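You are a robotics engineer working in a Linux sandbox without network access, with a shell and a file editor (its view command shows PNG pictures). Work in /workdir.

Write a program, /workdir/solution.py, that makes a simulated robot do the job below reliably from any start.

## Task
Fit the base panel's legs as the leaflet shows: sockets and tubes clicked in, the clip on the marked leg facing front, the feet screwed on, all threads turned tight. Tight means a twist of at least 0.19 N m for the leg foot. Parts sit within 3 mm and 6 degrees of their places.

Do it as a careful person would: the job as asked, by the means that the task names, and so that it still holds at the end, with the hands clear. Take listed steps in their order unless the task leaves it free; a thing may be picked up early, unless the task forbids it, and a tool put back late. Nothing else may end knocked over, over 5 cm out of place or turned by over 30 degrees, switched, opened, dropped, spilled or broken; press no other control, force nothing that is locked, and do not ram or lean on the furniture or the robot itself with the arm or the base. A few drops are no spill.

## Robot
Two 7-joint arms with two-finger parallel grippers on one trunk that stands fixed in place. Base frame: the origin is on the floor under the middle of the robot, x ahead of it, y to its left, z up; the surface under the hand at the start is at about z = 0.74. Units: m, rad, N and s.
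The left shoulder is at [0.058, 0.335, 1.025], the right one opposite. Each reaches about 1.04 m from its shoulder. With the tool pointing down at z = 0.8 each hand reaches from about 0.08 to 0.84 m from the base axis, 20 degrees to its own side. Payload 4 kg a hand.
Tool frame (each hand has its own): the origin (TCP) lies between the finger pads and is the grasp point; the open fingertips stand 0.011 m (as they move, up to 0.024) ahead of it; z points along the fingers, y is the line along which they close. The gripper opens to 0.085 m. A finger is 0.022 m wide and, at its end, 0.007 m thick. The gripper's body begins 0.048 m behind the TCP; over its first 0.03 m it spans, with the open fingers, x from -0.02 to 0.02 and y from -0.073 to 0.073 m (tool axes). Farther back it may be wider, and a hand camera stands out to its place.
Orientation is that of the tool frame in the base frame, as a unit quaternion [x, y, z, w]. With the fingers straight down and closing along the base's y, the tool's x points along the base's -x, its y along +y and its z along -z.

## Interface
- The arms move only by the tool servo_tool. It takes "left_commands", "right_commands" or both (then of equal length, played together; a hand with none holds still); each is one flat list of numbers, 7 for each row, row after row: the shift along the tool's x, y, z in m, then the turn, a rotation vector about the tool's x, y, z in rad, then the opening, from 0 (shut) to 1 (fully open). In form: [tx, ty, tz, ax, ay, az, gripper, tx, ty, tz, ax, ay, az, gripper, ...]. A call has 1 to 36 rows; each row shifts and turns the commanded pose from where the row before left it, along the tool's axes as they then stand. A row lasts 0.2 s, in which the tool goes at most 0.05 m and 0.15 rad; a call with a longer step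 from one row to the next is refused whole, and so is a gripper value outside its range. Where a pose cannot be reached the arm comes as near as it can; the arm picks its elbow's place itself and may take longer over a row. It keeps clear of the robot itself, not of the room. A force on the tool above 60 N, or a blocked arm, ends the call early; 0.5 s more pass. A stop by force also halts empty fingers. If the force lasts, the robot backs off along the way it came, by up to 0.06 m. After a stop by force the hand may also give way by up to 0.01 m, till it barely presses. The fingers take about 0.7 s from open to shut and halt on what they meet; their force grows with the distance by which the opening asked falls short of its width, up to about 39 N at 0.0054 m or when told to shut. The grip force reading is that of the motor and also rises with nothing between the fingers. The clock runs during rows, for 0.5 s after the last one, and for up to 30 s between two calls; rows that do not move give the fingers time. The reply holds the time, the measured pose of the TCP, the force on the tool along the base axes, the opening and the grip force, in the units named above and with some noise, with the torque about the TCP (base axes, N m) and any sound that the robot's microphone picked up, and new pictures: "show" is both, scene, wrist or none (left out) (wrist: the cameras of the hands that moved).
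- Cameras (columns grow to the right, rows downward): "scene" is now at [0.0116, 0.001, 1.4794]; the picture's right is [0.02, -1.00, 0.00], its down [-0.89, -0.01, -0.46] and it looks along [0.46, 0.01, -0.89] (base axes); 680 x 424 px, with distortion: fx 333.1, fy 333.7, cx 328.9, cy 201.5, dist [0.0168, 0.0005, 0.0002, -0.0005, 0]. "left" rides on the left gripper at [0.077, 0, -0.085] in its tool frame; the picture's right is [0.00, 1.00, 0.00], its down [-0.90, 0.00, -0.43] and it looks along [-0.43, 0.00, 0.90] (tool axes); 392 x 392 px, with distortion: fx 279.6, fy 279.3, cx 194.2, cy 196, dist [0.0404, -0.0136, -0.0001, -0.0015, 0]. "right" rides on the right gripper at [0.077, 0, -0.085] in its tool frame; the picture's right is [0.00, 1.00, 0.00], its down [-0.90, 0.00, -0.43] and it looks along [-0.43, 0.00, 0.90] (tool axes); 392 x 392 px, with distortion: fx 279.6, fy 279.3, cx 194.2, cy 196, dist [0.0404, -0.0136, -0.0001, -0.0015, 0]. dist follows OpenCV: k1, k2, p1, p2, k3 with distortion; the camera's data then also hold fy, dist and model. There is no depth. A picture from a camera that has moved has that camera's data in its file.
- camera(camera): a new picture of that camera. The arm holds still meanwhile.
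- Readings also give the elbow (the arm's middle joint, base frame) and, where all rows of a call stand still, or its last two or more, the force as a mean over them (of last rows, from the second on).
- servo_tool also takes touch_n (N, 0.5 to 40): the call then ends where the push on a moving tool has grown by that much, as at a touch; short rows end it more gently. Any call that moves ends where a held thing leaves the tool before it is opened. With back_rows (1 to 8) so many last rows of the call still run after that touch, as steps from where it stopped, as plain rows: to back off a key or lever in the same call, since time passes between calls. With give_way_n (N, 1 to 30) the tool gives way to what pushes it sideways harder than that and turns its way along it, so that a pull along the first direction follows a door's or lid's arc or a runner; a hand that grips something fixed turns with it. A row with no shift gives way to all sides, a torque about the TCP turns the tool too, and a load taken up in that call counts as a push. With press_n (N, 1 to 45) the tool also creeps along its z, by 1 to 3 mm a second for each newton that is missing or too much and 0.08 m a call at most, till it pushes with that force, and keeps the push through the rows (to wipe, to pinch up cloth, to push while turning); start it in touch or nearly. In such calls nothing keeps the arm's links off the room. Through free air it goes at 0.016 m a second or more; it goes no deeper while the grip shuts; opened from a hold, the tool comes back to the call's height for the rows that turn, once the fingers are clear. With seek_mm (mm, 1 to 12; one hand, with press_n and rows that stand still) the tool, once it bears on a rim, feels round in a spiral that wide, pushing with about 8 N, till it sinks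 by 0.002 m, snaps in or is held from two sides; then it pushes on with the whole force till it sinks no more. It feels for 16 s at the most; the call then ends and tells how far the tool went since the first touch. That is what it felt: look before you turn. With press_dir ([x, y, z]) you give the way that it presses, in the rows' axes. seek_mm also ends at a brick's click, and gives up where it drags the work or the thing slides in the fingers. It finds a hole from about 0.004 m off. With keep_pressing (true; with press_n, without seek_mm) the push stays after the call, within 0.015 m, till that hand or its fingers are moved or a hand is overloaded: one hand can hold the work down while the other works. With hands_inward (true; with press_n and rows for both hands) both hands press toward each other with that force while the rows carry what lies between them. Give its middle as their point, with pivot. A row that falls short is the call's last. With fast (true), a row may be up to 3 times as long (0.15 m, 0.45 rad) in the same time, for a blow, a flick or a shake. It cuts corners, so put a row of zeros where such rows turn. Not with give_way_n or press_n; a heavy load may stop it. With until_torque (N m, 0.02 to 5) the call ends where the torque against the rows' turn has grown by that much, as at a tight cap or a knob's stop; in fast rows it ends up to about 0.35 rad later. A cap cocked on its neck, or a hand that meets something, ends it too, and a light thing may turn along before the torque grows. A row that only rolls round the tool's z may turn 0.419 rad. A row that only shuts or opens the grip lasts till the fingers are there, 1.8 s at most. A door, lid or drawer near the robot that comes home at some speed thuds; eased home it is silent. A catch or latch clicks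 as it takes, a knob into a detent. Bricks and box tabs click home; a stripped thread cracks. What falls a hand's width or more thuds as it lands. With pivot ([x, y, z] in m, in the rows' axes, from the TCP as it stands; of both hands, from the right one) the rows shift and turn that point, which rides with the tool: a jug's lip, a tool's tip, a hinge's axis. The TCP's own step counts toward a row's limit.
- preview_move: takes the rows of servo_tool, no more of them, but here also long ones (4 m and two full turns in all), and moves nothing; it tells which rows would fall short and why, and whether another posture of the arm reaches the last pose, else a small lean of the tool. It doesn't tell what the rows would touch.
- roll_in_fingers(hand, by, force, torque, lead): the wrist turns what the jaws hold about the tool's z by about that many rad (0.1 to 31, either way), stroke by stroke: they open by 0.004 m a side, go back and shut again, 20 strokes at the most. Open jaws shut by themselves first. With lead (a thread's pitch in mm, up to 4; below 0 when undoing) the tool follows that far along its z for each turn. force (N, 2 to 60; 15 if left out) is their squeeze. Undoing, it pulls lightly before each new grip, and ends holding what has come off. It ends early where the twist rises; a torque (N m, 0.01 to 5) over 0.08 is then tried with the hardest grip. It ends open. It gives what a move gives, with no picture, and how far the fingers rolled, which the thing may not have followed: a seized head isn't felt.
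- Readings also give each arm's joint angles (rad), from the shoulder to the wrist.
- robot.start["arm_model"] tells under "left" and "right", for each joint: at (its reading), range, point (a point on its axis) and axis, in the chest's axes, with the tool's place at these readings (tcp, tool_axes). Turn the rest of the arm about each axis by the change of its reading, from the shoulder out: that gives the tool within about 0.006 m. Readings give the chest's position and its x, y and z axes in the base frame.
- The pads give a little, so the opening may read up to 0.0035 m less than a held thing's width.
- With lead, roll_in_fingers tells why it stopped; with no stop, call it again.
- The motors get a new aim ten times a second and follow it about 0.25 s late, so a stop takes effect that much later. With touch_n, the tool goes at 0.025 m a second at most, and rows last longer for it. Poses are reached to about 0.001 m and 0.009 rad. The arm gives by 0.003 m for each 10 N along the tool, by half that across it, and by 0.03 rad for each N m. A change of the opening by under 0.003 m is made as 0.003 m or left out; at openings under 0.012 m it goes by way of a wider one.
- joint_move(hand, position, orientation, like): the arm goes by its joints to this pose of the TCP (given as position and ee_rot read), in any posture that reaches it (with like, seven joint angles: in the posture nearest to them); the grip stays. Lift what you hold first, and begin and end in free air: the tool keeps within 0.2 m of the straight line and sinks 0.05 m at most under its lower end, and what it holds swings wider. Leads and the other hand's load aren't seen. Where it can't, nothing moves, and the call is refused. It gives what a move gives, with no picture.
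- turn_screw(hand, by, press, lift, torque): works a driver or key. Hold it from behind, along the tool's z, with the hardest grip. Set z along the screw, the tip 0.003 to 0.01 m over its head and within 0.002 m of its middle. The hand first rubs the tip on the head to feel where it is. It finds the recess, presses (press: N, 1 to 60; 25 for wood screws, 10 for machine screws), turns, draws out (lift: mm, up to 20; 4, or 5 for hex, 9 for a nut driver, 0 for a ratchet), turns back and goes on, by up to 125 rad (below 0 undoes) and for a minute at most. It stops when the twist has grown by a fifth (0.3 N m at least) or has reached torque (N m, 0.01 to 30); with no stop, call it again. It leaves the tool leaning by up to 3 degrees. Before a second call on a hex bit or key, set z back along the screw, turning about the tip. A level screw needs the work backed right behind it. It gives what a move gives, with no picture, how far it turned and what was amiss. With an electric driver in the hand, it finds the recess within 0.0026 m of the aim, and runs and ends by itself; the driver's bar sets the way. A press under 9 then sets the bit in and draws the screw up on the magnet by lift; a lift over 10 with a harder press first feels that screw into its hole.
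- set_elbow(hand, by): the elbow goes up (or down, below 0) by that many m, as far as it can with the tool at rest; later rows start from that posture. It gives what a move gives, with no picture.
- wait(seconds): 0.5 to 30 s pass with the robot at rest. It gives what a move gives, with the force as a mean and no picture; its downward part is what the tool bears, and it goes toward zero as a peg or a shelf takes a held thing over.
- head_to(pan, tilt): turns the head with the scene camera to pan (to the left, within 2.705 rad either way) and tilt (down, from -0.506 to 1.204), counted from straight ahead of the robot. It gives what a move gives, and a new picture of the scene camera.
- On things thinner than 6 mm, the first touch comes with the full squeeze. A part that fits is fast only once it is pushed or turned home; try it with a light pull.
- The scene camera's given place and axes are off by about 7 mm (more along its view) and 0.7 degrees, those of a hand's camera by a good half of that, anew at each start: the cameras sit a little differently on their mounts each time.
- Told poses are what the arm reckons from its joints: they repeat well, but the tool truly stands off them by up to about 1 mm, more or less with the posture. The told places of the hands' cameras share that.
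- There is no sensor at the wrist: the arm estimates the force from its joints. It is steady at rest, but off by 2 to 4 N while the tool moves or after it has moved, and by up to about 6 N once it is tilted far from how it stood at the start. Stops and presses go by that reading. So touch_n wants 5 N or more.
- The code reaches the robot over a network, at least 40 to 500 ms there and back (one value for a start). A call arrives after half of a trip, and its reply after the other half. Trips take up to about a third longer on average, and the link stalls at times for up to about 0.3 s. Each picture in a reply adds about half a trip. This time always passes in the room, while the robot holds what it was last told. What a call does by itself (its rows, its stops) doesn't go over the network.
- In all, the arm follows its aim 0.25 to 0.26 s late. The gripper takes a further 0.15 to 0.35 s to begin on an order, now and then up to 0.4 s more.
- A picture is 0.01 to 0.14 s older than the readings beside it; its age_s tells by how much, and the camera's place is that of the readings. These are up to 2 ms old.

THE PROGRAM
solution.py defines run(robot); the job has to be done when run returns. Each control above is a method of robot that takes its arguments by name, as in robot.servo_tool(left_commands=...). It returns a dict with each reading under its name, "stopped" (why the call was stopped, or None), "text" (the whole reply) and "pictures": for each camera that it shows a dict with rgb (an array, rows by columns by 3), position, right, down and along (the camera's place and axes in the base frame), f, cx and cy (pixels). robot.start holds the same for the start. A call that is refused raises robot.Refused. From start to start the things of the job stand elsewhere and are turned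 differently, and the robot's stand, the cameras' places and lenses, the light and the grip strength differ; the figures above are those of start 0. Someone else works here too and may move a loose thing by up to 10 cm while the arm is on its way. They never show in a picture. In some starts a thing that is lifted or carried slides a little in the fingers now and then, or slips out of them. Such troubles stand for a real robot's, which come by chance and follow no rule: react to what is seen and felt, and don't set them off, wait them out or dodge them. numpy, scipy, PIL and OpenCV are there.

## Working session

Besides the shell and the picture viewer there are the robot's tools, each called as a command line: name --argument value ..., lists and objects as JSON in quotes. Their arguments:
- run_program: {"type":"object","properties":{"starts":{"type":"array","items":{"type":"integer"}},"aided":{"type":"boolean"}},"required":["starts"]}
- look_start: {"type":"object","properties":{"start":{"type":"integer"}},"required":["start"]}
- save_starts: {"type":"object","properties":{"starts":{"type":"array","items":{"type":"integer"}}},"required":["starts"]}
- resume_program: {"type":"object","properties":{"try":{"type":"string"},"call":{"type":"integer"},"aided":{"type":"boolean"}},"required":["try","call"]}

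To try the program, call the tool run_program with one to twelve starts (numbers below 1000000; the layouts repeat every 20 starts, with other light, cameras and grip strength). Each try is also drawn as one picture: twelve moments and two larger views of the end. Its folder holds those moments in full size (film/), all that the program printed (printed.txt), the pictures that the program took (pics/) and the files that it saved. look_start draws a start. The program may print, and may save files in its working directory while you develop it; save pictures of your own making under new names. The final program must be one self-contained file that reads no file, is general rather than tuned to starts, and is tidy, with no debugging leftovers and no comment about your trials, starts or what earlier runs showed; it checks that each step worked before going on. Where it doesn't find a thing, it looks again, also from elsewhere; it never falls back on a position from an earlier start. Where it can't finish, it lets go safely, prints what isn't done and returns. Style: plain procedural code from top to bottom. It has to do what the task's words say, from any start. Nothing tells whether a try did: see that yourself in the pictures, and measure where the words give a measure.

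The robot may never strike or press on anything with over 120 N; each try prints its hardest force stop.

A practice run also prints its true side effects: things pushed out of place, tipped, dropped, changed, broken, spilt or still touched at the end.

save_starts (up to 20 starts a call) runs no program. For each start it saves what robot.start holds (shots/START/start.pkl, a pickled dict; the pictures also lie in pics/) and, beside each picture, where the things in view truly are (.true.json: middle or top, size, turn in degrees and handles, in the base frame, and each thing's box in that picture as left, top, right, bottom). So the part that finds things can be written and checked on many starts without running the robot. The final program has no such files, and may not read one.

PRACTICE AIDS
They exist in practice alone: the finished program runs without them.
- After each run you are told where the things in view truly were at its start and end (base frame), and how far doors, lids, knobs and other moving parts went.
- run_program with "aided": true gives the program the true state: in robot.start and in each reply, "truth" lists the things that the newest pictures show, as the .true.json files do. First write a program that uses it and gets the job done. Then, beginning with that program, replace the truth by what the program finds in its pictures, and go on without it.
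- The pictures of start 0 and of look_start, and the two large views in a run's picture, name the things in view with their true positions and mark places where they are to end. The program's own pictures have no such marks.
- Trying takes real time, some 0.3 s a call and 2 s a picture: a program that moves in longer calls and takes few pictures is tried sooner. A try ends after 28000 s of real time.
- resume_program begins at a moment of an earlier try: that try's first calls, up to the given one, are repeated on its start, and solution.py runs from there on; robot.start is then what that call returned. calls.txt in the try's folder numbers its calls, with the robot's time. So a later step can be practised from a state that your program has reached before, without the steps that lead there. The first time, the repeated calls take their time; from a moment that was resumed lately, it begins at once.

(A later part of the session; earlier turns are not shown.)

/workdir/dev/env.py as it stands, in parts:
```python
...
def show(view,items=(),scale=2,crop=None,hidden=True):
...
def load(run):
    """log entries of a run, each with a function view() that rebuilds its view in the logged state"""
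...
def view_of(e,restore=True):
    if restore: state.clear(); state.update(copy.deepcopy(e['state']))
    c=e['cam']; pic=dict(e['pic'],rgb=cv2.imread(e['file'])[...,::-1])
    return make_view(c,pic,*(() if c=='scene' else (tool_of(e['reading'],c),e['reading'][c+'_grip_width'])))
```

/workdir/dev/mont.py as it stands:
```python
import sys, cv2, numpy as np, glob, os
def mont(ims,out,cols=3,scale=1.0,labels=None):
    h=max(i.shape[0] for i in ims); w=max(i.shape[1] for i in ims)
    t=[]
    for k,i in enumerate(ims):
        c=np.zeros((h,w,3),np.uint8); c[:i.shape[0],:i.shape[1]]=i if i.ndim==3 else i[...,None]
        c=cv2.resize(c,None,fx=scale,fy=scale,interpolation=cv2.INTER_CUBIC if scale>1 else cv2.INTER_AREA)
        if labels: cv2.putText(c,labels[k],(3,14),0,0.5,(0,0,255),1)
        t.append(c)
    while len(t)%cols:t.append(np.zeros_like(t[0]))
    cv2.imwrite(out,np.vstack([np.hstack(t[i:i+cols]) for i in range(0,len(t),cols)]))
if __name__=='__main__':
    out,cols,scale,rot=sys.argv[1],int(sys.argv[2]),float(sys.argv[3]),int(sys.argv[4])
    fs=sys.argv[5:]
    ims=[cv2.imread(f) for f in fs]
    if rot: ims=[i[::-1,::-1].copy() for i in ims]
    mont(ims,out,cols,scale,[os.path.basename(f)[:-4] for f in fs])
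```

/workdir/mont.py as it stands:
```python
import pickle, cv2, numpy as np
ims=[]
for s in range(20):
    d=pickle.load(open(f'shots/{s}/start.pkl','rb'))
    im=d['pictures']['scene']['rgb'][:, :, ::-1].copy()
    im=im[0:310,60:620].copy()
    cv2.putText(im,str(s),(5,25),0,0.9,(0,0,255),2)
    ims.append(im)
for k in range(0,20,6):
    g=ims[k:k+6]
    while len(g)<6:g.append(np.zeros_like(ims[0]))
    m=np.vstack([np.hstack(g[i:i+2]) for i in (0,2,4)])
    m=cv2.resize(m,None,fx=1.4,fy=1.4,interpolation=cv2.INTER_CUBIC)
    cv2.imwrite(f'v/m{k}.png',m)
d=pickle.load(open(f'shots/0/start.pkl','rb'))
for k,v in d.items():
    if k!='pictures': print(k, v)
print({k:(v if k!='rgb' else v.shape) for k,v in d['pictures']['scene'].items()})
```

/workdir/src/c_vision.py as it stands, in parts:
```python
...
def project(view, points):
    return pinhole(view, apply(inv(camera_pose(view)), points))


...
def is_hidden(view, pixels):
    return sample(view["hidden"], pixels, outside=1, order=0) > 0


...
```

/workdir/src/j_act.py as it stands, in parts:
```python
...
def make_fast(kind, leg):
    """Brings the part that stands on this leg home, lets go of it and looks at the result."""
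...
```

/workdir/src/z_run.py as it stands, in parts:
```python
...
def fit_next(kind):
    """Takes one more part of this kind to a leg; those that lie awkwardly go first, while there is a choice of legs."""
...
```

run_program --starts '[41,42,44,46,49,50]' --aided true

```text
start 41: the program ran to its end; ended at 2666 s after 753 calls; force stops 0; side effects: none; picture: runs/026_start41/film.png
truly, at the start (base frame, m): unit base panel middle [0.464, 0.071, 0.749], turned -86.0 degrees; leg clip middle [0.515, 0.35, 0.751], turned 90.0 degrees; leg socket middle [0.323, 0.438, 0.761], turned -81.0 degrees; leg tube middle [0.617, 0.309, 0.79], turned -117.0 degrees; leg foot middle [0.278, -0.216, 0.759], turned 88.0 degrees; leg socket middle [0.336, 0.354, 0.761], turned -81.0 degrees; leg tube middle [0.561, -0.217, 0.79], turned -100.0 degrees; leg foot middle [0.679, -0.276, 0.764], turned -77.0 degrees; leg socket middle [0.407, 0.451, 0.761], turned -81.0 degrees; leg tube middle [0.638, 0.378, 0.756], turned -15.0 degrees; leg foot middle [0.457, -0.355, 0.764], turned -31.0 degrees; leg socket middle [0.42, 0.367, 0.761], turned -81.0 degrees; leg tube middle [0.605, -0.302, 0.756], turned 31.0 degrees; leg foot middle [0.306, -0.375, 0.764], turned 12.0 degrees; socket board middle [0.371, 0.403, 0.746], turned -81.0 degrees; foot board middle [0.395, -0.22, 0.752], turned -90.0 degrees
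truly, at the end (base frame, m): unit base panel middle [0.464, 0.071, 0.749], turned -86.0 degrees; leg clip middle [0.325, 0.377, 0.782], turned 152.0 degrees; leg socket middle [0.365, 0.2, 0.767], turned -86.0 degrees; leg tube middle [0.545, 0.212, 0.813], turned -113.0 degrees; leg foot middle [0.278, -0.216, 0.759], turned 88.0 degrees; leg socket middle [0.545, 0.212, 0.767], turned 94.0 degrees; leg tube middle [0.563, -0.057, 0.813], turned 19.0 degrees; leg foot middle [0.678, -0.277, 0.764], turned -77.0 degrees; leg socket middle [0.384, -0.069, 0.767], turned -86.0 degrees; leg tube middle [0.365, 0.2, 0.813], turned -48.0 degrees; leg foot middle [0.457, -0.355, 0.764], turned -31.0 degrees; leg socket middle [0.563, -0.057, 0.767], turned -86.0 degrees; leg tube middle [0.384, -0.069, 0.813], turned -48.0 degrees; leg foot middle [0.306, -0.375, 0.764], turned 12.0 degrees; socket board middle [0.371, 0.403, 0.746], turned -81.0 degrees
Setback: no clip is in sight and in reach.
Setback: dropped clip.
Setback: no clip is in sight and in reach.
Setback: dropped clip.
Setback: dropped clip.
Setback: no clip is in sight and in reach.
Setback: no clip is in sight and in reach.
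Setback: no clip is in sight and in reach.
Setback: no clip is in sight and in reach.
Setback: no clip is in sight and in reach.
Not fitted: 1 x clip, 4 x foot.
fitted 8 t 2666.4 calls 753

start 42: the program ran to its end; ended at 3535 s after 1012 calls; force stops 0; side effects: none; picture: runs/026_start42/film.png
truly, at the start (base frame, m): unit base panel middle [0.426, 0.036, 0.749], turned -93.0 degrees; leg clip middle [0.555, 0.45, 0.751], turned -58.0 degrees; leg socket middle [0.273, 0.371, 0.761], turned -73.0 degrees; leg tube middle [0.576, 0.292, 0.79], turned -81.0 degrees; leg foot middle [0.263, -0.222, 0.767], turned -91.0 degrees; leg socket middle [0.298, 0.29, 0.761], turned -73.0 degrees; leg tube middle [0.502, -0.251, 0.79], turned -78.0 degrees; leg foot middle [0.299, -0.428, 0.764], turned -88.0 degrees; leg socket middle [0.354, 0.396, 0.761], turned -73.0 degrees; leg tube middle [0.46, 0.33, 0.756], turned 89.0 degrees; leg foot middle [0.348, -0.223, 0.767], turned -91.0 degrees; leg socket middle [0.379, 0.315, 0.761], turned -73.0 degrees; leg tube middle [0.618, -0.259, 0.756], turned -10.0 degrees; leg foot middle [0.496, -0.38, 0.764], turned -85.0 degrees; foot board middle [0.305, -0.265, 0.752], turned -91.0 degrees; leaflet middle [0.715, 0.052, 0.873], turned -88.0 degrees
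truly, at the end (base frame, m): unit base panel middle [0.427, 0.036, 0.749], turned -93.0 degrees; leg clip middle [0.45, 0.361, 0.761], turned 60.0 degrees; leg socket middle [0.344, 0.175, 0.767], turned 86.0 degrees; leg tube middle [0.329, -0.094, 0.813], turned -153.0 degrees; leg foot middle [0.263, -0.222, 0.767], turned -91.0 degrees; leg socket middle [0.524, 0.166, 0.767], turned 87.0 degrees; leg tube middle [0.509, -0.104, 0.813], turned 128.0 degrees; leg foot middle [0.299, -0.428, 0.764], turned -88.0 degrees; leg socket middle [0.329, -0.094, 0.767], turned -93.0 degrees; leg tube middle [0.344, 0.175, 0.813], turned 12.0 degrees; leg foot middle [0.348, -0.223, 0.767], turned -91.0 degrees; leg socket middle [0.509, -0.104, 0.767], turned -93.0 degrees; leg tube middle [0.524, 0.166, 0.813], turned 119.0 degrees; leg foot middle [0.496, -0.38, 0.764], turned -85.0 degrees; socket board middle [0.326, 0.343, 0.746], turned -73.0 degrees
Setback: dropped tube.
Setback: the tube is not where it was.
Setback: dropped clip.
Setback: no clip is in sight and in reach.
Setback: no clip is in sight and in reach.
Setback: no clip is in sight and in reach.
Setback: no clip is in sight and in reach.
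Setback: no clip is in sight and in reach.
Setback: no clip is in sight and in reach.
Setback: no clip is in sight and in reach.
Setback: no clip is in sight and in reach.
Setback: no clip is in sight and in reach.
Not fitted: 1 x clip, 4 x foot.
fitted 8 t 3535.3 calls 1012

start 44: the program ran to its end; ended at 2041 s after 804 calls; force stops 0; side effects: none; picture: runs/026_start44/film.png
truly, at the start (base frame, m): unit base panel middle [0.388, -0.119, 0.749], turned -88.0 degrees; leg clip middle [0.512, 0.237, 0.751], turned -113.0 degrees; leg socket middle [0.288, 0.271, 0.761], turned -91.0 degrees; leg tube middle [0.491, 0.133, 0.756], turned -137.0 degrees; leg foot middle [0.241, -0.381, 0.764], turned 8.0 degrees; leg socket middle [0.286, 0.186, 0.761], turned -91.0 degrees; leg tube middle [0.483, -0.356, 0.756], turned -23.0 degrees; leg foot middle [0.267, -0.564, 0.759], turned 87.0 degrees; leg socket middle [0.373, 0.27, 0.761], turned -91.0 degrees; leg tube middle [0.57, 0.161, 0.79], turned -98.0 degrees; leg foot middle [0.652, -0.447, 0.764], turned -128.0 degrees; leg socket middle [0.371, 0.185, 0.761], turned -91.0 degrees; leg tube middle [0.535, -0.547, 0.756], turned -155.0 degrees; leg foot middle [0.37, -0.499, 0.767], turned -95.0 degrees; socket board middle [0.33, 0.228, 0.746], turned -91.0 degrees; foot board middle [0.331, -0.453, 0.752], turned -95.0 degrees
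truly, at the end (base frame, m): unit base panel middle [0.388, -0.119, 0.749], turned -88.0 degrees; leg clip middle [0.284, 0.013, 0.797], turned -89.0 degrees; leg socket middle [0.294, 0.013, 0.767], turned -89.0 degrees; leg tube middle [0.302, -0.257, 0.813], turned 32.0 degrees; leg foot middle [0.302, -0.257, 0.865], turned 2.0 degrees; leg socket middle [0.482, -0.251, 0.767], turned 92.0 degrees; leg tube middle [0.474, 0.019, 0.813], turned 47.0 degrees; leg foot middle [0.474, 0.019, 0.865], turned 122.0 degrees; leg socket middle [0.302, -0.257, 0.767], turned -89.0 degrees; leg tube middle [0.294, 0.013, 0.813], turned 24.0 degrees; leg foot middle [0.482, -0.251, 0.865], turned -44.0 degrees; leg socket middle [0.474, 0.019, 0.767], turned -88.0 degrees; leg tube middle [0.482, -0.251, 0.813], turned -90.0 degrees; leg foot middle [0.294, 0.013, 0.865], turned 53.0 degrees; foot board middle [0.331, -0.453, 0.752], turned -95.0 degrees
Setback: dropped clip.
Setback: dropped clip.
Setback: dropped clip.
Setback: the clip is not home.
Setback: the fingers have missed the foot.
Setback: the hand has fallen short of its goal.
All sockets, tubes, the clip and the feet are fitted.
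fitted 13 t 2040.9 calls 804

start 46: the program ran to its end; ended at 1796 s after 673 calls; force stops 0; side effects: none; picture: runs/026_start46/film.png
truly, at the start (base frame, m): unit base panel middle [0.47, 0.045, 0.749], turned -86.0 degrees; leg clip middle [0.569, 0.464, 0.751], turned -65.0 degrees; leg socket middle [0.299, 0.379, 0.761], turned -92.0 degrees; leg tube middle [0.55, 0.296, 0.79], turned -105.0 degrees; leg foot middle [0.292, -0.297, 0.764], turned -95.0 degrees; leg socket middle [0.296, 0.294, 0.761], turned -92.0 degrees; leg tube middle [0.517, -0.181, 0.79], turned -78.0 degrees; leg foot middle [0.372, -0.412, 0.764], turned 50.0 degrees; leg socket middle [0.384, 0.376, 0.761], turned -92.0 degrees; leg tube middle [0.465, 0.271, 0.79], turned -98.0 degrees; leg foot middle [0.659, -0.229, 0.764], turned -39.0 degrees; leg socket middle [0.381, 0.292, 0.761], turned -92.0 degrees; leg tube middle [0.534, -0.306, 0.756], turned 173.0 degrees; leg foot middle [0.473, -0.382, 0.764], turned -175.0 degrees; foot board middle [0.385, -0.25, 0.752], turned -86.0 degrees; socket board middle [0.34, 0.335, 0.746], turned -92.0 degrees
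truly, at the end (base frame, m): unit base panel middle [0.469, 0.044, 0.749], turned -86.0 degrees; leg clip middle [0.361, 0.172, 0.797], turned -86.0 degrees; leg socket middle [0.55, 0.185, 0.767], turned 94.0 degrees; leg tube middle [0.37, 0.172, 0.813], turned -13.0 degrees; leg foot middle [0.388, -0.097, 0.865], turned 144.0 degrees; leg socket middle [0.37, 0.172, 0.767], turned 94.0 degrees; leg tube middle [0.388, -0.097, 0.813], turned -158.0 degrees; leg foot middle [0.37, 0.172, 0.865], turned -176.0 degrees; leg socket middle [0.568, -0.085, 0.767], turned -86.0 degrees; leg tube middle [0.568, -0.085, 0.813], turned 26.0 degrees; leg foot middle [0.568, -0.085, 0.865], turned 170.0 degrees; leg socket middle [0.388, -0.097, 0.767], turned -86.0 degrees; leg tube middle [0.55, 0.185, 0.813], turned 70.0 degrees; leg foot middle [0.55, 0.185, 0.865], turned -146.0 degrees; socket board middle [0.34, 0.335, 0.746], turned -92.0 degrees
Setback: dropped clip.
Setback: dropped clip.
Setback: dropped clip.
Setback: the fingers have missed the foot.
Setback: no foot is in sight and in reach.
All sockets, tubes, the clip and the feet are fitted.
fitted 13 t 1796.1 calls 673

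start 49: the program ran to its end; ended at 2041 s after 745 calls; force stops 0; side effects: none; picture: runs/026_start49/film.png
truly, at the start (base frame, m): unit base panel middle [0.365, 0.027, 0.749], turned -95.0 degrees; leg clip middle [0.361, 0.462, 0.751], turned -117.0 degrees; leg socket middle [0.261, 0.374, 0.761], turned -97.0 degrees; leg tube middle [0.51, 0.282, 0.756], turned -161.0 degrees; leg foot middle [0.498, -0.399, 0.764], turned 116.0 degrees; leg socket middle [0.25, 0.29, 0.761], turned -97.0 degrees; leg tube middle [0.485, -0.224, 0.79], turned -124.0 degrees; leg foot middle [0.377, -0.426, 0.764], turned 110.0 degrees; leg socket middle [0.345, 0.364, 0.761], turned -97.0 degrees; leg tube middle [0.467, 0.359, 0.756], turned -10.0 degrees; leg foot middle [0.374, -0.226, 0.767], turned -90.0 degrees; leg socket middle [0.334, 0.279, 0.761], turned -97.0 degrees; leg tube middle [0.52, -0.285, 0.79], turned -105.0 degrees; leg foot middle [0.656, -0.255, 0.764], turned -29.0 degrees; foot board middle [0.332, -0.268, 0.752], turned -90.0 degrees; socket board middle [0.298, 0.327, 0.746], turned -97.0 degrees
truly, at the end (base frame, m): unit base panel middle [0.356, 0.021, 0.749], turned -98.0 degrees; leg clip middle [0.276, 0.169, 0.797], turned -97.0 degrees; leg socket middle [0.248, -0.1, 0.767], turned 82.0 degrees; leg tube middle [0.463, 0.143, 0.813], turned 37.0 degrees; leg foot middle [0.285, 0.167, 0.865], turned 67.0 degrees; leg socket middle [0.285, 0.167, 0.767], turned 82.0 degrees; leg tube middle [0.248, -0.1, 0.813], turned 65.0 degrees; leg foot middle [0.463, 0.143, 0.865], turned -16.0 degrees; leg socket middle [0.427, -0.125, 0.767], turned -98.0 degrees; leg tube middle [0.285, 0.167,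 0.813], turned 32.0 degrees; leg foot middle [0.248, -0.1, 0.865], turned -23.0 degrees; leg socket middle [0.463, 0.143, 0.767], turned -98.0 degrees; leg tube middle [0.427, -0.125, 0.813], turned -1.0 degrees; leg foot middle [0.427, -0.125, 0.865], turned -16.0 degrees; socket board middle [0.298, 0.327, 0.746], turned -97.0 degrees
Setback: dropped clip.
Setback: dropped clip.
Setback: dropped clip.
All sockets, tubes, the clip and the feet are fitted.
fitted 13 t 2040.7 calls 745

start 50: the program ran to its end; ended at 1923 s after 752 calls; force stops 0; side effects: none; picture: runs/026_start50/film.png
truly, at the start (base frame, m): unit base panel middle [0.387, 0.016, 0.749], turned -91.0 degrees; leg clip middle [0.486, 0.456, 0.751], turned -66.0 degrees; leg socket middle [0.274, 0.379, 0.761], turned -90.0 degrees; leg tube middle [0.494, 0.267, 0.756], turned 106.0 degrees; leg foot middle [0.464, -0.282, 0.759], turned -58.0 degrees; leg socket middle [0.274, 0.294, 0.761], turned -90.0 degrees; leg tube middle [0.49, -0.213, 0.757], turned 122.0 degrees; leg foot middle [0.246, -0.3, 0.764], turned 14.0 degrees; leg socket middle [0.359, 0.38, 0.761], turned -90.0 degrees; leg tube middle [0.512, 0.362, 0.756], turned 167.0 degrees; leg foot middle [0.248, -0.394, 0.764], turned 175.0 degrees; leg socket middle [0.359, 0.295, 0.761], turned -90.0 degrees; leg tube middle [0.593, -0.383, 0.756], turned 111.0 degrees; leg foot middle [0.502, -0.391, 0.764], turned 155.0 degrees; foot board middle [0.345, -0.27, 0.752], turned -90.0 degrees; leaflet middle [0.742, 0.021, 0.873], turned -89.0 degrees
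truly, at the end (base frame, m): unit base panel middle [0.388, 0.014, 0.749], turned -92.0 degrees; leg clip middle [0.292, 0.152, 0.797], turned -91.0 degrees; leg socket middle [0.302, 0.152, 0.767], turned 88.0 degrees; leg tube middle [0.473, -0.123, 0.813], turned 45.0 degrees; leg foot middle [0.482, 0.146, 0.865], turned -17.0 degrees; leg socket middle [0.294, -0.118, 0.767], turned 88.0 degrees; leg tube middle [0.294, -0.118, 0.813], turned 67.0 degrees; leg foot middle [0.294, -0.118, 0.865], turned -173.0 degrees; leg socket middle [0.473, -0.123, 0.767], turned -92.0 degrees; leg tube middle [0.302, 0.152, 0.813], turned 60.0 degrees; leg foot middle [0.302, 0.152, 0.865], turned -151.0 degrees; leg socket middle [0.482, 0.146, 0.767], turned -92.0 degrees; leg tube middle [0.482, 0.146, 0.813], turned 61.0 degrees; leg foot middle [0.473, -0.123, 0.865], turned -137.0 degrees; socket board middle [0.316, 0.337, 0.746], turned -90.0 degrees
Setback: dropped socket.
Setback: no tube is in sight and in reach.
Setback: dropped clip.
Setback: dropped clip.
Setback: dropped clip.
All sockets, tubes, the clip and the feet are fitted.
fitted 13 t 1923.0 calls 752
```

```bash
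cd /workdir; for s in 41 42 44 46 50; do echo "--- $s"; grep -E "!! fit_next|!! make_fast|DROP|examine|surveyed|!! go" runs/026_start$s/trace.txt | sed 's/np.float64//g; s/array//g' | cut -c1-230 | head -24; done
```

```text
--- 41
 239  525.7 examine tube [ 0.58  -0.3    0.756] [('tube', (0.76), 'err [-0.3  0.4 -0.8] tilt 90.1/90')] true (([ 0.578, -0.301,  0.757]), 90)
 270  598.0 !! fit_next no clip is in sight and in reach
 284  640.6 examine clip [0.512 0.35  0.75 ] [('clip', (0.96), 'err [-0.2  0.7 -0.7] tilt 0.1/0 yaw -0.0')] true (([0.515, 0.35 , 0.751]), 0)
 284  640.6 surveyed clip [([0.513, 0.351, 0.749], (0.96), 0)] true [([0.515, 0.35, 0.751], 0)]
 296  682.5 DROP clip [0.43  0.297 0.913]
 296  682.5 !! go dropped clip
 296  682.5 !! fit_next dropped clip
 310  724.1 examine clip [0.425 0.303 0.75 ] [('clip', (0.97), 'err [-0.7  0.3 -0.4] tilt 0.0/0 yaw 0.2')] true (([0.426, 0.302, 0.751]), 0)
 337  799.6 surveyed clip [([0.425, 0.303, 0.75], (0.82), 0)] true [([0.426, 0.302, 0.751], 0)]
 337  799.6 !! fit_next no clip is in sight and in reach
 341  808.6 surveyed clip [([0.425, 0.303, 0.75], (0.81), 0)] true [([0.426, 0.302, 0.751], 0)]
 354  839.7 DROP clip [0.427 0.312 0.889]
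 354  839.7 !! go dropped clip
 354  839.7 !! fit_next dropped clip
 368  884.6 examine clip [0.402 0.342 0.762] [('clip', (0.96), 'err [-0.1  0.7 -0.6] tilt 0.1/0 yaw 0.2')] true (([0.402, 0.341, 0.763]), 0)
 368  884.6 surveyed clip [([0.402, 0.344, 0.761], (0.96), 0)] true [([0.402, 0.341, 0.763], 0)]
 380  925.3 DROP clip [0.371 0.252 0.913]
 380  925.3 !! go dropped clip
 380  925.3 !! fit_next dropped clip
 394  969.4 examine clip [0.325 0.406 0.75 ] [] true (([0.325, 0.377, 0.782]), 90)
 403 1021.2 examine clip [0.465 0.01  0.768] [] true (([0.325, 0.377, 0.782]), 90)
 415 1085.7 examine clip [ 0.331 -0.126  0.775] [] true (([0.325, 0.377, 0.782]), 90)
 427 1152.9 examine clip [0.319 0.4   0.762] [] true (([0.325, 0.377, 0.782]), 90)
 454 1259.7 surveyed clip [] true [([0.325, 0.377, 0.782], 90)]
--- 42
 178  361.4 DROP tube [0.507 0.251 0.856]
 178  361.4 !! go dropped tube
 178  361.4 !! fit_next dropped tube
 192  400.9 examine tube [ 0.452 -0.242  0.756] [('tube', (0.88), 'err [-0.7 -0.4 -1.2] tilt 90.1/90')] true (([ 0.453, -0.242,  0.757]), 90)
 204  440.8 examine tube [0.426 0.256 0.756] [('tube', (0.83), 'err [-0.6  0.1 -0.5] tilt 89.9/90')] true (([0.426, 0.256, 0.757]), 90)
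 213  465.4 examine tube [0.445 0.333 0.756] [('tube', (0.81), 'err [-0.3 -0.4 -0.4] tilt 89.8/90')] true (([0.445, 0.332, 0.757]), 90)
 213  465.4 surveyed tube [([0.425, 0.256, 0.757], (0.8), 90), ([0.452, -0.242, 0.756], (0.88), 90), ([0.445, 0.332, 0.757], (0.81), 90)] true [([0.426, 0.256, 0.757], 90), ([0.453, -0.242, 0.757], 90), ([0.445, 0.332, 0.757], 90)
 217  481.6 !! fit_next the tube is not where it was
 231  521.8 examine tube [ 0.453 -0.242  0.757] [('tube', (0.9), 'err [-0.8 -0.4 -1.2] tilt 90.0/90')] true (([ 0.453, -0.242,  0.757]), 90)
 243  561.6 examine tube [0.425 0.256 0.758] [('tube', (0.84), 'err [-0.7 -0.1 -0.5] tilt 90.0/90')] true (([0.426, 0.256, 0.757]), 90)
 252  586.6 examine tube [0.445 0.331 0.756] [('tube', (0.8), 'err [-0.3 -0.3 -0.4] tilt 90.2/90')] true (([0.445, 0.332, 0.757]), 90)
 279  642.7 surveyed tube [([0.452, -0.242, 0.756], (0.95), 90), ([0.426, 0.256, 0.757], (0.93), 90), ([0.445, 0.331, 0.757], (0.61), 90)] true [([0.426, 0.256, 0.757], 90), ([0.453, -0.242, 0.757], 90), ([0.445, 0.332, 0.757], 90
 382  871.9 examine tube [0.67  0.39  0.756] [('tube', (0.92), 'err [-0.5 -0.2 -0.2] tilt 89.9/90')] true (([0.674, 0.391, 0.757]), 90)
 424  959.5 DROP clip [0.454 0.331 0.861]
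 424  959.5 !! go dropped clip
 424  959.5 !! fit_next dropped clip
 438 1000.6 examine clip [0.428 0.095 0.768] [] true (([0.45 , 0.361, 0.761]), 90)
 447 1049.3 examine clip [0.294 0.236 0.762] [] true (([0.45 , 0.361, 0.761]), 90)
 459 1116.0 examine clip [ 0.205 -0.193  0.775] [('foot', (0.88), 'err [-0.6 -0.5  0.1] tilt 0.1/0')] true (([0.45 , 0.361, 0.761]), 90)
 489 1228.4 surveyed clip [] true [([0.45, 0.361, 0.761], 90)]
 489 1228.4 !! fit_next no clip is in sight and in reach
 503 1293.3 examine clip [0.43  0.095 0.768] [] true (([0.45 , 0.361, 0.761]), 90)
 512 1341.1 examine clip [0.292 0.236 0.762] [] true (([0.45 , 0.361, 0.761]), 90)
 524 1406.0 examine clip [ 0.207 -0.199  0.775] [('foot', (0.88), 'err [-0.6 -0.5  0.3] tilt 0.3/0')] true (([0.45 , 0.361, 0.761]), 90)
--- 44
 219  450.1 examine tube [0.49  0.134 0.757] [('tube', (0.88), 'err [-0.6 -0.5 -0.5] tilt 90.2/90')] true (([0.491, 0.133, 0.756]), 90)
 269  541.5 DROP clip [0.293 0.043 0.913]
 269  541.5 !! go dropped clip
 269  541.5 !! fit_next dropped clip
 282  573.2 examine clip [0.262 0.118 0.75 ] [('clip', (0.94), 'err [-0.2  0.3  0.2] tilt 0.3/0 yaw -0.2')] true (([0.261, 0.118, 0.751]), 0)
 282  573.2 surveyed clip [([0.262, 0.118, 0.75], (0.94), 0)] true [([0.261, 0.118, 0.751], 0)]
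 294  609.3 DROP clip [0.271 0.116 0.879]
 294  609.3 !! go dropped clip
 294  609.3 !! fit_next dropped clip
 307  643.1 examine clip [0.289 0.1   0.75 ] [('clip', (0.93), 'err [-0.2 -0.7 -0.2] tilt 0.1/0 yaw 0.5')] true (([0.288, 0.1  , 0.751]), 0)
 334  715.1 surveyed clip [([0.289, 0.1, 0.75], (0.93), 0)] true [([0.288, 0.1, 0.751], 0)]
 346  736.7 DROP clip [ 0.295 -0.017  0.913]
 346  736.7 !! go dropped clip
 346  736.7 !! fit_next dropped clip
 359  768.7 examine clip [ 0.308 -0.054  0.768] [('clip', (0.96), 'err [-0.6  0.1  0.1] tilt 176.0/176 yaw 0.4')] true (([ 0.307, -0.054,  0.767]), 176)
 359  768.7 surveyed clip [([0.308, -0.055, 0.768], (0.96), 176)] true [([0.307, -0.054, 0.767], 176)]
 384  845.5 examine clip [ 0.55  -0.48   0.753] [('clip', (0.97), 'err [-0.   0.8  0.5] tilt 176.1/176 yaw 0.4')] true (([ 0.549, -0.481,  0.749]), 176)
 410  927.1 examine clip [ 0.52  -0.39   0.752] [('clip', (0.97), 'err [-0.7  1.   0.3] tilt 176.1/176 yaw 0.2')] true (([ 0.52 , -0.392,  0.749]), 176)
 435 1009.8 examine clip [ 0.4   -0.09   0.788] [('clip', (0.86), 'err [-0.7  0.1 -0.2] tilt 0.4/0 yaw -0.3')] true (([ 0.4  , -0.101,  0.769]), 0)
 455 1070.8 !! make_fast the clip is not home
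 459 1080.0 surveyed clip [] true []
 481 1127.8 examine foot [ 0.239 -0.38   0.77 ] [('foot', (0.88), 'err [-0.6  0.6  0.6] tilt 0.3/0')] true (([ 0.241, -0.381,  0.764]), 0)
 491 1167.3 examine foot [ 0.266 -0.57   0.761] [('foot', (0.87), 'err [0.2 0.9 0.8] tilt 66.3/66')] true (([ 0.267, -0.564,  0.759]), 66)
 500 1192.2 examine foot [ 0.368 -0.498  0.773] [('foot', (0.95), 'err [-0.3  0.9  0.8] tilt 0.1/0')] true (([ 0.37 , -0.499,  0.767]), 0)
--- 46
 157  330.1 examine tube [0.49  0.    0.774] [('tube', (0.86), 'err [-0.6 -0.2 -0.2] tilt 90.3/90')] true (([0.488, 0.002, 0.775]), 90)
 263  549.8 DROP clip [0.445 0.299 0.875]
 263  549.8 !! go dropped clip
 263  549.8 !! fit_next dropped clip
 277  590.2 examine clip [0.452 0.272 0.75 ] [('clip', (0.95), 'err [-1.3 -0.7 -0.2] tilt 0.5/0 yaw 0.7')] true (([0.453, 0.274, 0.751]), 0)
 277  590.2 surveyed clip [([0.453, 0.272, 0.75], (0.95), 0)] true [([0.453, 0.274, 0.751], 0)]
 289  631.9 DROP clip [0.419 0.236 0.913]
 289  631.9 !! go dropped clip
 289  631.9 !! fit_next dropped clip
 303  673.9 examine clip [0.424 0.246 0.75 ] [('clip', (0.95), 'err [-0.9 -0.5 -0.1] tilt 7.2/7 yaw 0.5')] true (([0.416, 0.24 , 0.767]), 7)
 330  750.5 surveyed clip [([0.416, 0.24, 0.766], (0.81), 7)] true [([0.416, 0.24, 0.767], 7)]
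 342  772.8 DROP clip [0.373 0.142 0.913]
 342  772.8 !! go dropped clip
 342  772.8 !! fit_next dropped clip
 355  804.0 examine clip [0.359 0.049 0.768] [('clip', (0.95), 'err [-0.6 -0.4 -0.2] tilt 0.2/0 yaw 0.7')] true (([0.358, 0.048, 0.769]), 0)
 355  804.0 surveyed clip [([0.359, 0.048, 0.768], (0.95), 0)] true [([0.358, 0.048, 0.769], 0)]
 389  909.1 examine foot [ 0.473 -0.382  0.77 ] [('foot', (0.89), 'err [-0.4  0.1  0.1] tilt 0.3/0')] true (([ 0.473, -0.382,  0.764]), 0)
 398  936.2 examine foot [ 0.292 -0.297  0.771] [('foot', (0.82), 'err [-0.2 -0.4  0.3] tilt 0.4/0')] true (([ 0.292, -0.297,  0.764]), 0)
 506 1288.9 !! fit_next the fingers have missed the foot
 520 1330.2 examine foot [ 0.416 -0.37   0.761] [('foot', (0.85), 'err [-1.1  0.4  0.5] tilt 66.1/66')] true (([ 0.412, -0.369,  0.759]), 66)
 529 1356.8 examine foot [ 0.292 -0.297  0.77 ] [('foot', (0.81), 'err [-0.2 -0.2  0.2] tilt 0.4/0')] true (([ 0.292, -0.297,  0.764]), 0)
 529 1356.8 surveyed foot [([0.417, -0.37, 0.762], (0.85), 66), ([0.292, -0.297, 0.77], (0.81), 0)] true [([0.292, -0.297, 0.764], 0), ([0.412, -0.369, 0.759], 66)]
 589 1540.4 !! fit_next no foot is in sight and in reach
 603 1581.7 examine foot [ 0.292 -0.297  0.77 ] [('foot', (0.81), 'err [-0.3 -0.3  0.3] tilt 0.5/0')] true (([ 0.292, -0.297,  0.764]), 0)
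--- 50
  89  181.9 DROP socket [0.298 0.157 0.852]
  89  181.9 !! go dropped socket
  89  181.9 !! fit_next dropped socket
 103  222.1 examine socket [0.297 0.157 0.779] [('socket', (0.84), 'err [-0.6  1.   0.4] tilt 0.1/0 yaw -0.4')] true (([0.298, 0.157, 0.777]), 0)
 103  222.1 surveyed socket [([0.274, 0.382, 0.763], (0.91), 0), ([0.297, 0.158, 0.779], (0.84), 0)] true [([0.274, 0.379, 0.761], 0), ([0.298, 0.157, 0.777], 0)]
 214  451.2 examine tube [0.67  0.48  0.757] [('tube', (0.74), 'err [-1.4 -0.9 -1.2] tilt 90.2/90')] true (([0.668, 0.481, 0.757]), 90)
 275  570.2 !! fit_next no tube is in sight and in reach
 289  612.8 examine tube [ 0.489 -0.213  0.756] [('tube', (0.84), 'err [-0.4 -1.1 -1.5] tilt 90.3/90')] true (([ 0.49 , -0.213,  0.757]), 90)
 289  612.8 surveyed tube [([0.49, -0.214, 0.755], (0.84), 90)] true [([0.49, -0.213, 0.757], 90)]
 342  726.8 DROP clip [0.406 0.32  0.857]
 342  726.8 !! go dropped clip
 342  726.8 !! fit_next dropped clip
 356  771.8 examine clip [0.436 0.329 0.75 ] [('clip', (0.95), 'err [-0.9 -0.2 -0.2] tilt 0.2/0 yaw 0.2')] true (([0.435, 0.33 , 0.751]), 0)
 356  771.8 surveyed clip [([0.436, 0.33, 0.75], (0.95), 0)] true [([0.435, 0.33, 0.751], 0)]
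 369  818.6 DROP clip [0.461 0.321 0.808]
 369  818.6 !! go dropped clip
 369  818.6 !! fit_next dropped clip
 383  858.9 examine clip [0.485 0.355 0.75 ] [('clip', (0.95), 'err [-1.2 -0.2 -0.2] tilt 0.2/0 yaw 0.3')] true (([0.485, 0.354, 0.751]), 0)
 410  930.6 surveyed clip [([0.484, 0.355, 0.75], (0.75), 0)] true [([0.485, 0.354, 0.751], 0)]
 425  963.5 DROP clip [0.301 0.182 0.913]
 425  963.5 !! go dropped clip
 425  963.5 !! fit_next dropped clip
 439 1003.6 examine clip [0.269 0.222 0.75 ] [('clip', (0.95), 'err [-0.7  0.5 -0.1] tilt 0.2/0 yaw -0.4')] true (([0.268, 0.221, 0.751]), 0)
 439 1003.6 surveyed clip [([0.269, 0.222, 0.75], (0.95), 0)] true [([0.268, 0.221, 0.751], 0)]
```

```bash
cd /workdir && for r in runs/0{1,2}*; do [ -f $r/trace.txt ] && n=$(grep -c "!! fit_next.*slipped\|!! make_fast.*slipped" $r/trace.txt) && [ "$n" != 0 ] && echo $r $(grep "!! fit_next.*slipped\|!! make_fast.*slipped" $r/trace.txt | awk '{print $6}'); done; ls runs | cut -c1-3 | uniq -c | tail -16 | tr '\n' ' '; cat src/c_vision.py
```

```text
runs/011_start0 socket
runs/011_start3 socket
runs/013_start0 foot
runs/015_start2 socket
runs/016_start10 tube
runs/016_start7 tube
runs/016_start8 socket socket
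runs/021_start14 socket
runs/021_start15 tube
runs/021_start16 tube
runs/023_start22 tube tube tube
runs/023_start25 tube
runs/023_start28 tube foot
runs/024_start40 socket clip clip
runs/024_start45 tube
runs/025_start40 clip clip clip clip
      2 011       1 012       2 013       1 014       4 015       8 016       1 017       1 018       1 019       1 020       8 021       1 022      12 023       6 024       1 025       6 026 # ---------------------------------------------------------------- pictures

WOOD = np.array([1.0, 0.862, 0.658], np.float32)
WORK_AREA = np.array([[0.08, -0.76], [1.0, 0.76]])


def ramp(value, zero, one):
    return np.clip((value - zero) / (one - zero), 0, 1)


def make_view(name, picture, tool=None, width=None):
    """A picture made ready for measuring: undistorted, balanced in colour and with the fingers masked."""
    lens = np.array([[picture["f"], 0, picture["cx"]], [0, picture.get("fy", picture["f"]), picture["cy"]], [0, 0, 1]])
    height, columns = picture["rgb"].shape[:2]
    maps = cv2.initUndistortRectifyMap(lens, np.array(picture.get("dist", [0.0] * 5), float), None, lens,
                                       (columns, height), cv2.CV_32FC1)
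    rgb = cv2.remap(picture["rgb"].astype(np.float32), *maps, cv2.INTER_CUBIC, borderMode=cv2.BORDER_REPLICATE)
    rgb = cv2.GaussianBlur(rgb, (0, 0), 0.6)
    axes = Rotation.from_matrix(np.transpose([picture["right"], picture["down"], picture["along"]])).as_matrix()
    view = dict(name=name, lens=lens, told=frame(axes, picture["position"]), size=(height, columns),
                tool=tool, width=width)
    view["hidden"] = (maps[0] < 2) | (maps[0] > columns - 3) | (maps[1] < 2) | (maps[1] > height - 3)
    if tool is not None:
        view["hidden"] |= silhouette(view, finger_solids(width), tool, 3 if name in state["mounts"] else 12)

    pixels = rgb[~view["hidden"]][::7]
    if name not in state["casts"]:
        warmth = pixels @ (1, 1, -2)
        wood = np.median(pixels[warmth > 0.6 * np.percentile(warmth, 95)], axis=0)
        state["casts"][name] = wood / wood[0] / WOOD
    pixels = pixels / state["casts"][name]
    lit = pixels[pixels[:, 0] > 0.55 * np.percentile(pixels[:, 0], 90)]
    gain = np.median(np.where(lit[:, 2] > 0.85 * lit[:, 0], lit[:, 0] / 0.85, lit[:, 0]))
    red, green, blue = cv2.split(rgb / (state["casts"][name] * gain).astype(np.float32))
    dark = ramp(red + 1.5 * np.maximum(red - blue, 0), 0.72, 0.52)
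    view.update({"red": red, "green": green, "blue": blue, "dark": dark,
                 "pale": ramp((blue + 0.03) / (red + 0.03), 0.74, 0.9) * (1 - dark),
                 "black": -(red + green) / 2, "white": blue, "not white": -blue})
    return view


def camera_pose(view):
    return view["told"] @ state["mounts"].get(view["name"], np.eye(4))


def pinhole(view, points):
    return points[..., :2] / np.maximum(points[..., 2:], 0.01) * view["lens"].diagonal()[:2] + view["lens"][:2, 2]


def project(view, points):
    return pinhole(view, apply(inv(camera_pose(view)), points))


def unproject(view, pixels, height):
    """Where the rays through these pixels meet a level plane."""
    flat = (np.asarray(pixels, float) - view["lens"][:2, 2]) / view["lens"].diagonal()[:2]
    pose = camera_pose(view)
    rays = np.concatenate([flat, np.ones_like(flat[..., :1])], axis=-1) @ pose[:3, :3].T
    return pose[:3, 3] + rays * (height - pose[2, 3]) / np.minimum(rays[..., 2:], -1e-3)


def sample(layer, pixels, outside=0.0, order=1):
    layer = layer.view(np.uint8) if layer.dtype == bool else layer
    return map_coordinates(layer, [pixels[..., 1], pixels[..., 0]], order=order, cval=outside)


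def is_hidden(view, pixels):
    return sample(view["hidden"], pixels, outside=1, order=0) > 0


def fill_hulls(size, clouds):
    mask = np.zeros(size, np.uint8)
    for cloud in clouds:
        cv2.fillConvexPoly(mask, cv2.convexHull(np.round(np.clip(cloud, -5000, 5000) * 8).astype(np.int32)), 1, shift=3)
    return mask


def widen(mask, margin):
    kernel = cv2.getStructuringElement(cv2.MORPH_ELLIPSE, (2 * margin + 1, 2 * margin + 1))
    return cv2.dilate(mask.astype(np.uint8), kernel) > 0


def silhouette(view, solids, pose, margin=0):
    relative = inv(camera_pose(view)) @ pose
    clouds = [apply(relative, solid) for solid in solids]
    return widen(fill_hulls(view["size"], [pinhole(view, c) for c in clouds if c[:, 2].max() > 0.03]), margin)


def masked(view, mask):
    return dict(view, hidden=view["hidden"] | mask)


def top_view(view, height, cell, layers):
    """The view as its camera would see it if it looked straight down, with cells of this size at that height."""
    eye = camera_pose(view)[:3, 3]
    focal = (eye[2] - height) / cell
    column, row = (eye[0] - WORK_AREA[0, 0]) / cell, (WORK_AREA[1, 1] - eye[1]) / cell
    lens = np.array([[focal, 0, column], [0, focal, row], [0, 0, 1]])
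    size = tuple(((WORK_AREA[1] - WORK_AREA[0]) / cell).astype(int)[::-1])
    top = dict(name=None, lens=lens, told=frame(np.diag([1.0, -1.0, -1.0]), eye), size=size)
    pixels = project(view, unproject(top, np.dstack(np.indices(size)[::-1]), height))
    top.update({layer: sample(view[layer], pixels) for layer in layers}, hidden=is_hidden(view, pixels))
    return top


def blobs(mask):
    """Middle and pixel count of each patch of a mask."""
    _, _, stats, middles = cv2.connectedComponentsWithStats(mask.astype(np.uint8))
    return list(zip(middles[1:], stats[1:, cv2.CC_STAT_AREA]))


# ---------------------------------------------------------------- fitting outlines to edges

def outline(view, solids, relative):
    """Points on the visible outline of the solids (their own frame), with outward normals in the picture."""
    points, normals, clouds = [], [], []
    for solid in solids:
        solid = solid[apply(relative, solid)[:, 2] > 0.03]
        if len(solid) < 3:
            continue
        cloud = pinhole(view, apply(relative, solid))
        clouds.append(cloud)
        hull = cv2.convexHull(cloud.astype(np.float32), returnPoints=False).ravel()
        after = np.roll(hull, -1)
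        sides = cloud[after] - cloud[hull]
        lengths = norm(sides, axis=1)
        ends = np.cumsum(lengths)
        stride = min(np.clip(ends[-1] / 250, 2.5, 12), ends[-1] / 12)
        marks = np.arange(stride / 2, ends[-1], stride)
        side = np.searchsorted(ends, marks)
        share = 1 - (ends[side] - marks) / lengths[side]
        points.append(solid[hull[side]] + share[:, None] * (solid[after[side]] - solid[hull[side]]))
        normals.append(unit(sides[side]) @ ((0, -1), (1, 0)))
    if not points:
        return np.zeros((0, 3)), np.zeros((0, 2))
    points, normals = np.vstack(points), np.vstack(normals)
    pixels = pinhole(view, apply(relative, points))
    keep = ~(is_hidden(view, pixels + 2 * normals) | is_hidden(view, pixels - normals))
    if len(solids) > 1:
        keep &= sample(fill_hulls(view["size"], clouds), pixels + 2 * normals, order=0) == 0
    return points[keep], normals[keep]


def find_edges(view, layer, pixels, normals, reach):
    """For each outline point, how far along its normal the layer falls off, and how clear that edge is."""
    offsets = np.arange(-reach - 2, reach + 2.01, 0.5)
    probes = pixels[:, None] + offsets[:, None] * normals[:, None]
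    image = view["dark"] * 0.5 + view["black"] * 0.3 if layer == "black" and reach > 3 else view[layer]
    slope = -2 * gaussian_filter1d(sample(image, probes), 1.2, axis=1, order=1, mode="nearest")
    peaks = (slope[:, 1:-1] >= slope[:, :-2]) & (slope[:, 1:-1] >= slope[:, 2:]) & ~is_hidden(view, probes[:, 1:-1])
    merit = peaks * np.minimum(slope[:, 1:-1], 0.2) * np.exp(-(offsets[1:-1] / (reach + 0.5)) ** 2)
    best, rows = merit.argmax(axis=1) + 1, np.arange(len(pixels))
    before, at, after = slope[rows, best - 1], slope[rows, best], slope[rows, best + 1]
    fine = np.clip(0.5 * (after - before) / np.maximum(2 * at - before - after, 1e-6), -1, 1)
    return offsets[best] + 0.5 * fine, ramp(at, 0.015, 0.06) * (np.abs(offsets[best]) <= reach)


def fit_outlines(sightings, spread, reaches):
    """Finds the steps that lay outlines on the edges in pictures.

    A sighting is a view, faces and a function that gives their pose in that camera from the steps. spread
    tells how far each step is expected to go, reaches how many pixels from the outline edges are sought
    in each round. Returns the steps, the share of the visible outline that lies on edges, and how many
    of its points do.
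    """
    spread = np.asarray(spread, float)
    steps, share, count = np.zeros(len(spread)), 0.0, 0
    for reach in reaches:
        slopes, gaps, weights = [], [], []
        for view, faces, place in sightings:
            relative = place(steps)
            varied = np.array([place(steps + 1e-3 * spread * axis) for axis in np.eye(len(spread))])
            for layer, solids in faces:
                points, normals = outline(view, solids, relative)
                if len(points):
                    pixels = pinhole(view, apply(relative, points))
                    gap, clear = find_edges(view, layer, pixels, normals, reach)
                    slopes.append(((pinhole(view, apply(varied, points)) - pixels) * normals).sum(axis=-1).T * 1e3)
                    gaps.append(gap)
                    weights.append(clear)
        if not gaps:
            return steps, 0.0, 0
        slope, gap, clear = np.vstack(slopes), np.concatenate(gaps), np.concatenate(weights)
        change = np.zeros(len(spread))
        for tolerance in np.array([1.0, 0.5, 0.35, 0.35]) * reach:
            weight = clear / (1 + ((gap - slope @ change) / tolerance) ** 2) ** 2 / (0.4 * reach) ** 2
            change = np.linalg.solve((slope.T * weight) @ slope + np.eye(len(spread)),
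                                     (slope.T * weight) @ gap - steps / np.maximum(spread, 1e-12))
        steps = steps + change * spread
        close = (clear > 0.3) * np.exp(-((gap - slope @ change) / 1.3) ** 2)
        share, count = close.mean(), close.sum()
    return steps, share, count


def fit_pose(views, faces, pose, spread, reaches=(10, 6, 3, 2, 1.5), axes=np.eye(3), centre=(0, 0, 0)):
    """Fits a pose by shifts along and turns about the given axes, which pass through a point of the thing.

    Where there are several views, each may stand off its told place a little.
    """
    pivot = apply(pose, [centre])[0]
    slack = [0.003 if view["tool"] is None else 0.0004 for view in views for _ in range(3)] if len(views) > 1 else []

    def moved(steps):
        return nudge(pose, np.r_[axes @ steps[:3], axes @ steps[3:6]], pivot)

    def seen(steps, camera, number):
        return shift(*steps[6 + 3 * number:][:3]) @ camera @ moved(steps)

    sightings = [(view, faces, partial(seen, camera=inv(camera_pose(view)), number=n)) for n, view in enumerate(views)]
    steps, share, count = fit_outlines(sightings, list(spread) + slack, reaches)
    return moved(steps), share, count
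```

```bash
cd /workdir/dev && cat > t_side.py <<'EOF'
from env import *
ims=[]
for run,lo,hi in (('026_start41',380,396),('026_start42',425,489)):
    L=[e for e in load(run) if lo<=e['n']<=hi]; k=0
    for e in L:
        T=[t for t in e['truth'] if t['name'].endswith('clip')]
        if not T: continue
        v=view_of(e); uv=project(v,np.array([T[0]['centre']]))[0]
        if is_hidden(v,uv[None])[0]: continue
        h=30 if e['cam']=='scene' else 60
        a=show(v,scale=120//h,crop=(uv,h)); 
        b=cv2.resize(cv2.getRectSubPix(v['pale'].astype(np.float32),(2*h,2*h),tuple(map(float,uv))),(240,240))
        ims.append(np.vstack([a,np.dstack([np.uint8(b*255)]*3)])); k+=1; print(run,e['n'],e['cam'],T[0])
        if k==4: break
cv2.imwrite('/workdir/v/tmp.png',np.vstack([np.hstack(ims[:4]),np.hstack(ims[4:8])]))
EOF
OPENBLAS_NUM_THREADS=1 python t_side.py | cut -c1-200
```

```text
026_start41 384 scene {'name': 'leg clip', 'centre': [0.325, 0.377, 0.782], 'size': [0.044, 0.061, 0.022], 'yaw': 152.0, 'tilt': 90, 'foot_top_z': [0.752, 0.812]}
026_start41 387 left {'name': 'leg clip', 'centre': [0.325, 0.377, 0.782], 'size': [0.044, 0.061, 0.022], 'yaw': 152.0, 'tilt': 90, 'foot_top_z': [0.752, 0.812]}
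026_start41 390 left {'name': 'leg clip', 'centre': [0.325, 0.377, 0.782], 'size': [0.044, 0.061, 0.022], 'yaw': 152.0, 'tilt': 90, 'foot_top_z': [0.752, 0.812]}
026_start41 392 left {'name': 'leg clip', 'centre': [0.325, 0.377, 0.782], 'size': [0.044, 0.061, 0.022], 'yaw': 152.0, 'tilt': 90, 'foot_top_z': [0.752, 0.812]}
026_start42 428 scene {'name': 'leg clip', 'centre': [0.45, 0.361, 0.761], 'size': [0.044, 0.061, 0.022], 'yaw': 60.0, 'tilt': 90, 'foot_top_z': [0.738, 0.784]}
026_start42 443 left {'name': 'leg clip', 'centre': [0.45, 0.361, 0.761], 'size': [0.044, 0.061, 0.022], 'yaw': 60.0, 'tilt': 90, 'foot_top_z': [0.738, 0.784]}
026_start42 464 left {'name': 'leg clip', 'centre': [0.45, 0.361, 0.761], 'size': [0.044, 0.061, 0.022], 'yaw': 60.0, 'tilt': 90, 'foot_top_z': [0.738, 0.784]}
026_start42 466 left {'name': 'leg clip', 'centre': [0.45, 0.361, 0.761], 'size': [0.044, 0.061, 0.022], 'yaw': 60.0, 'tilt': 90, 'foot_top_z': [0.738, 0.784]}
```

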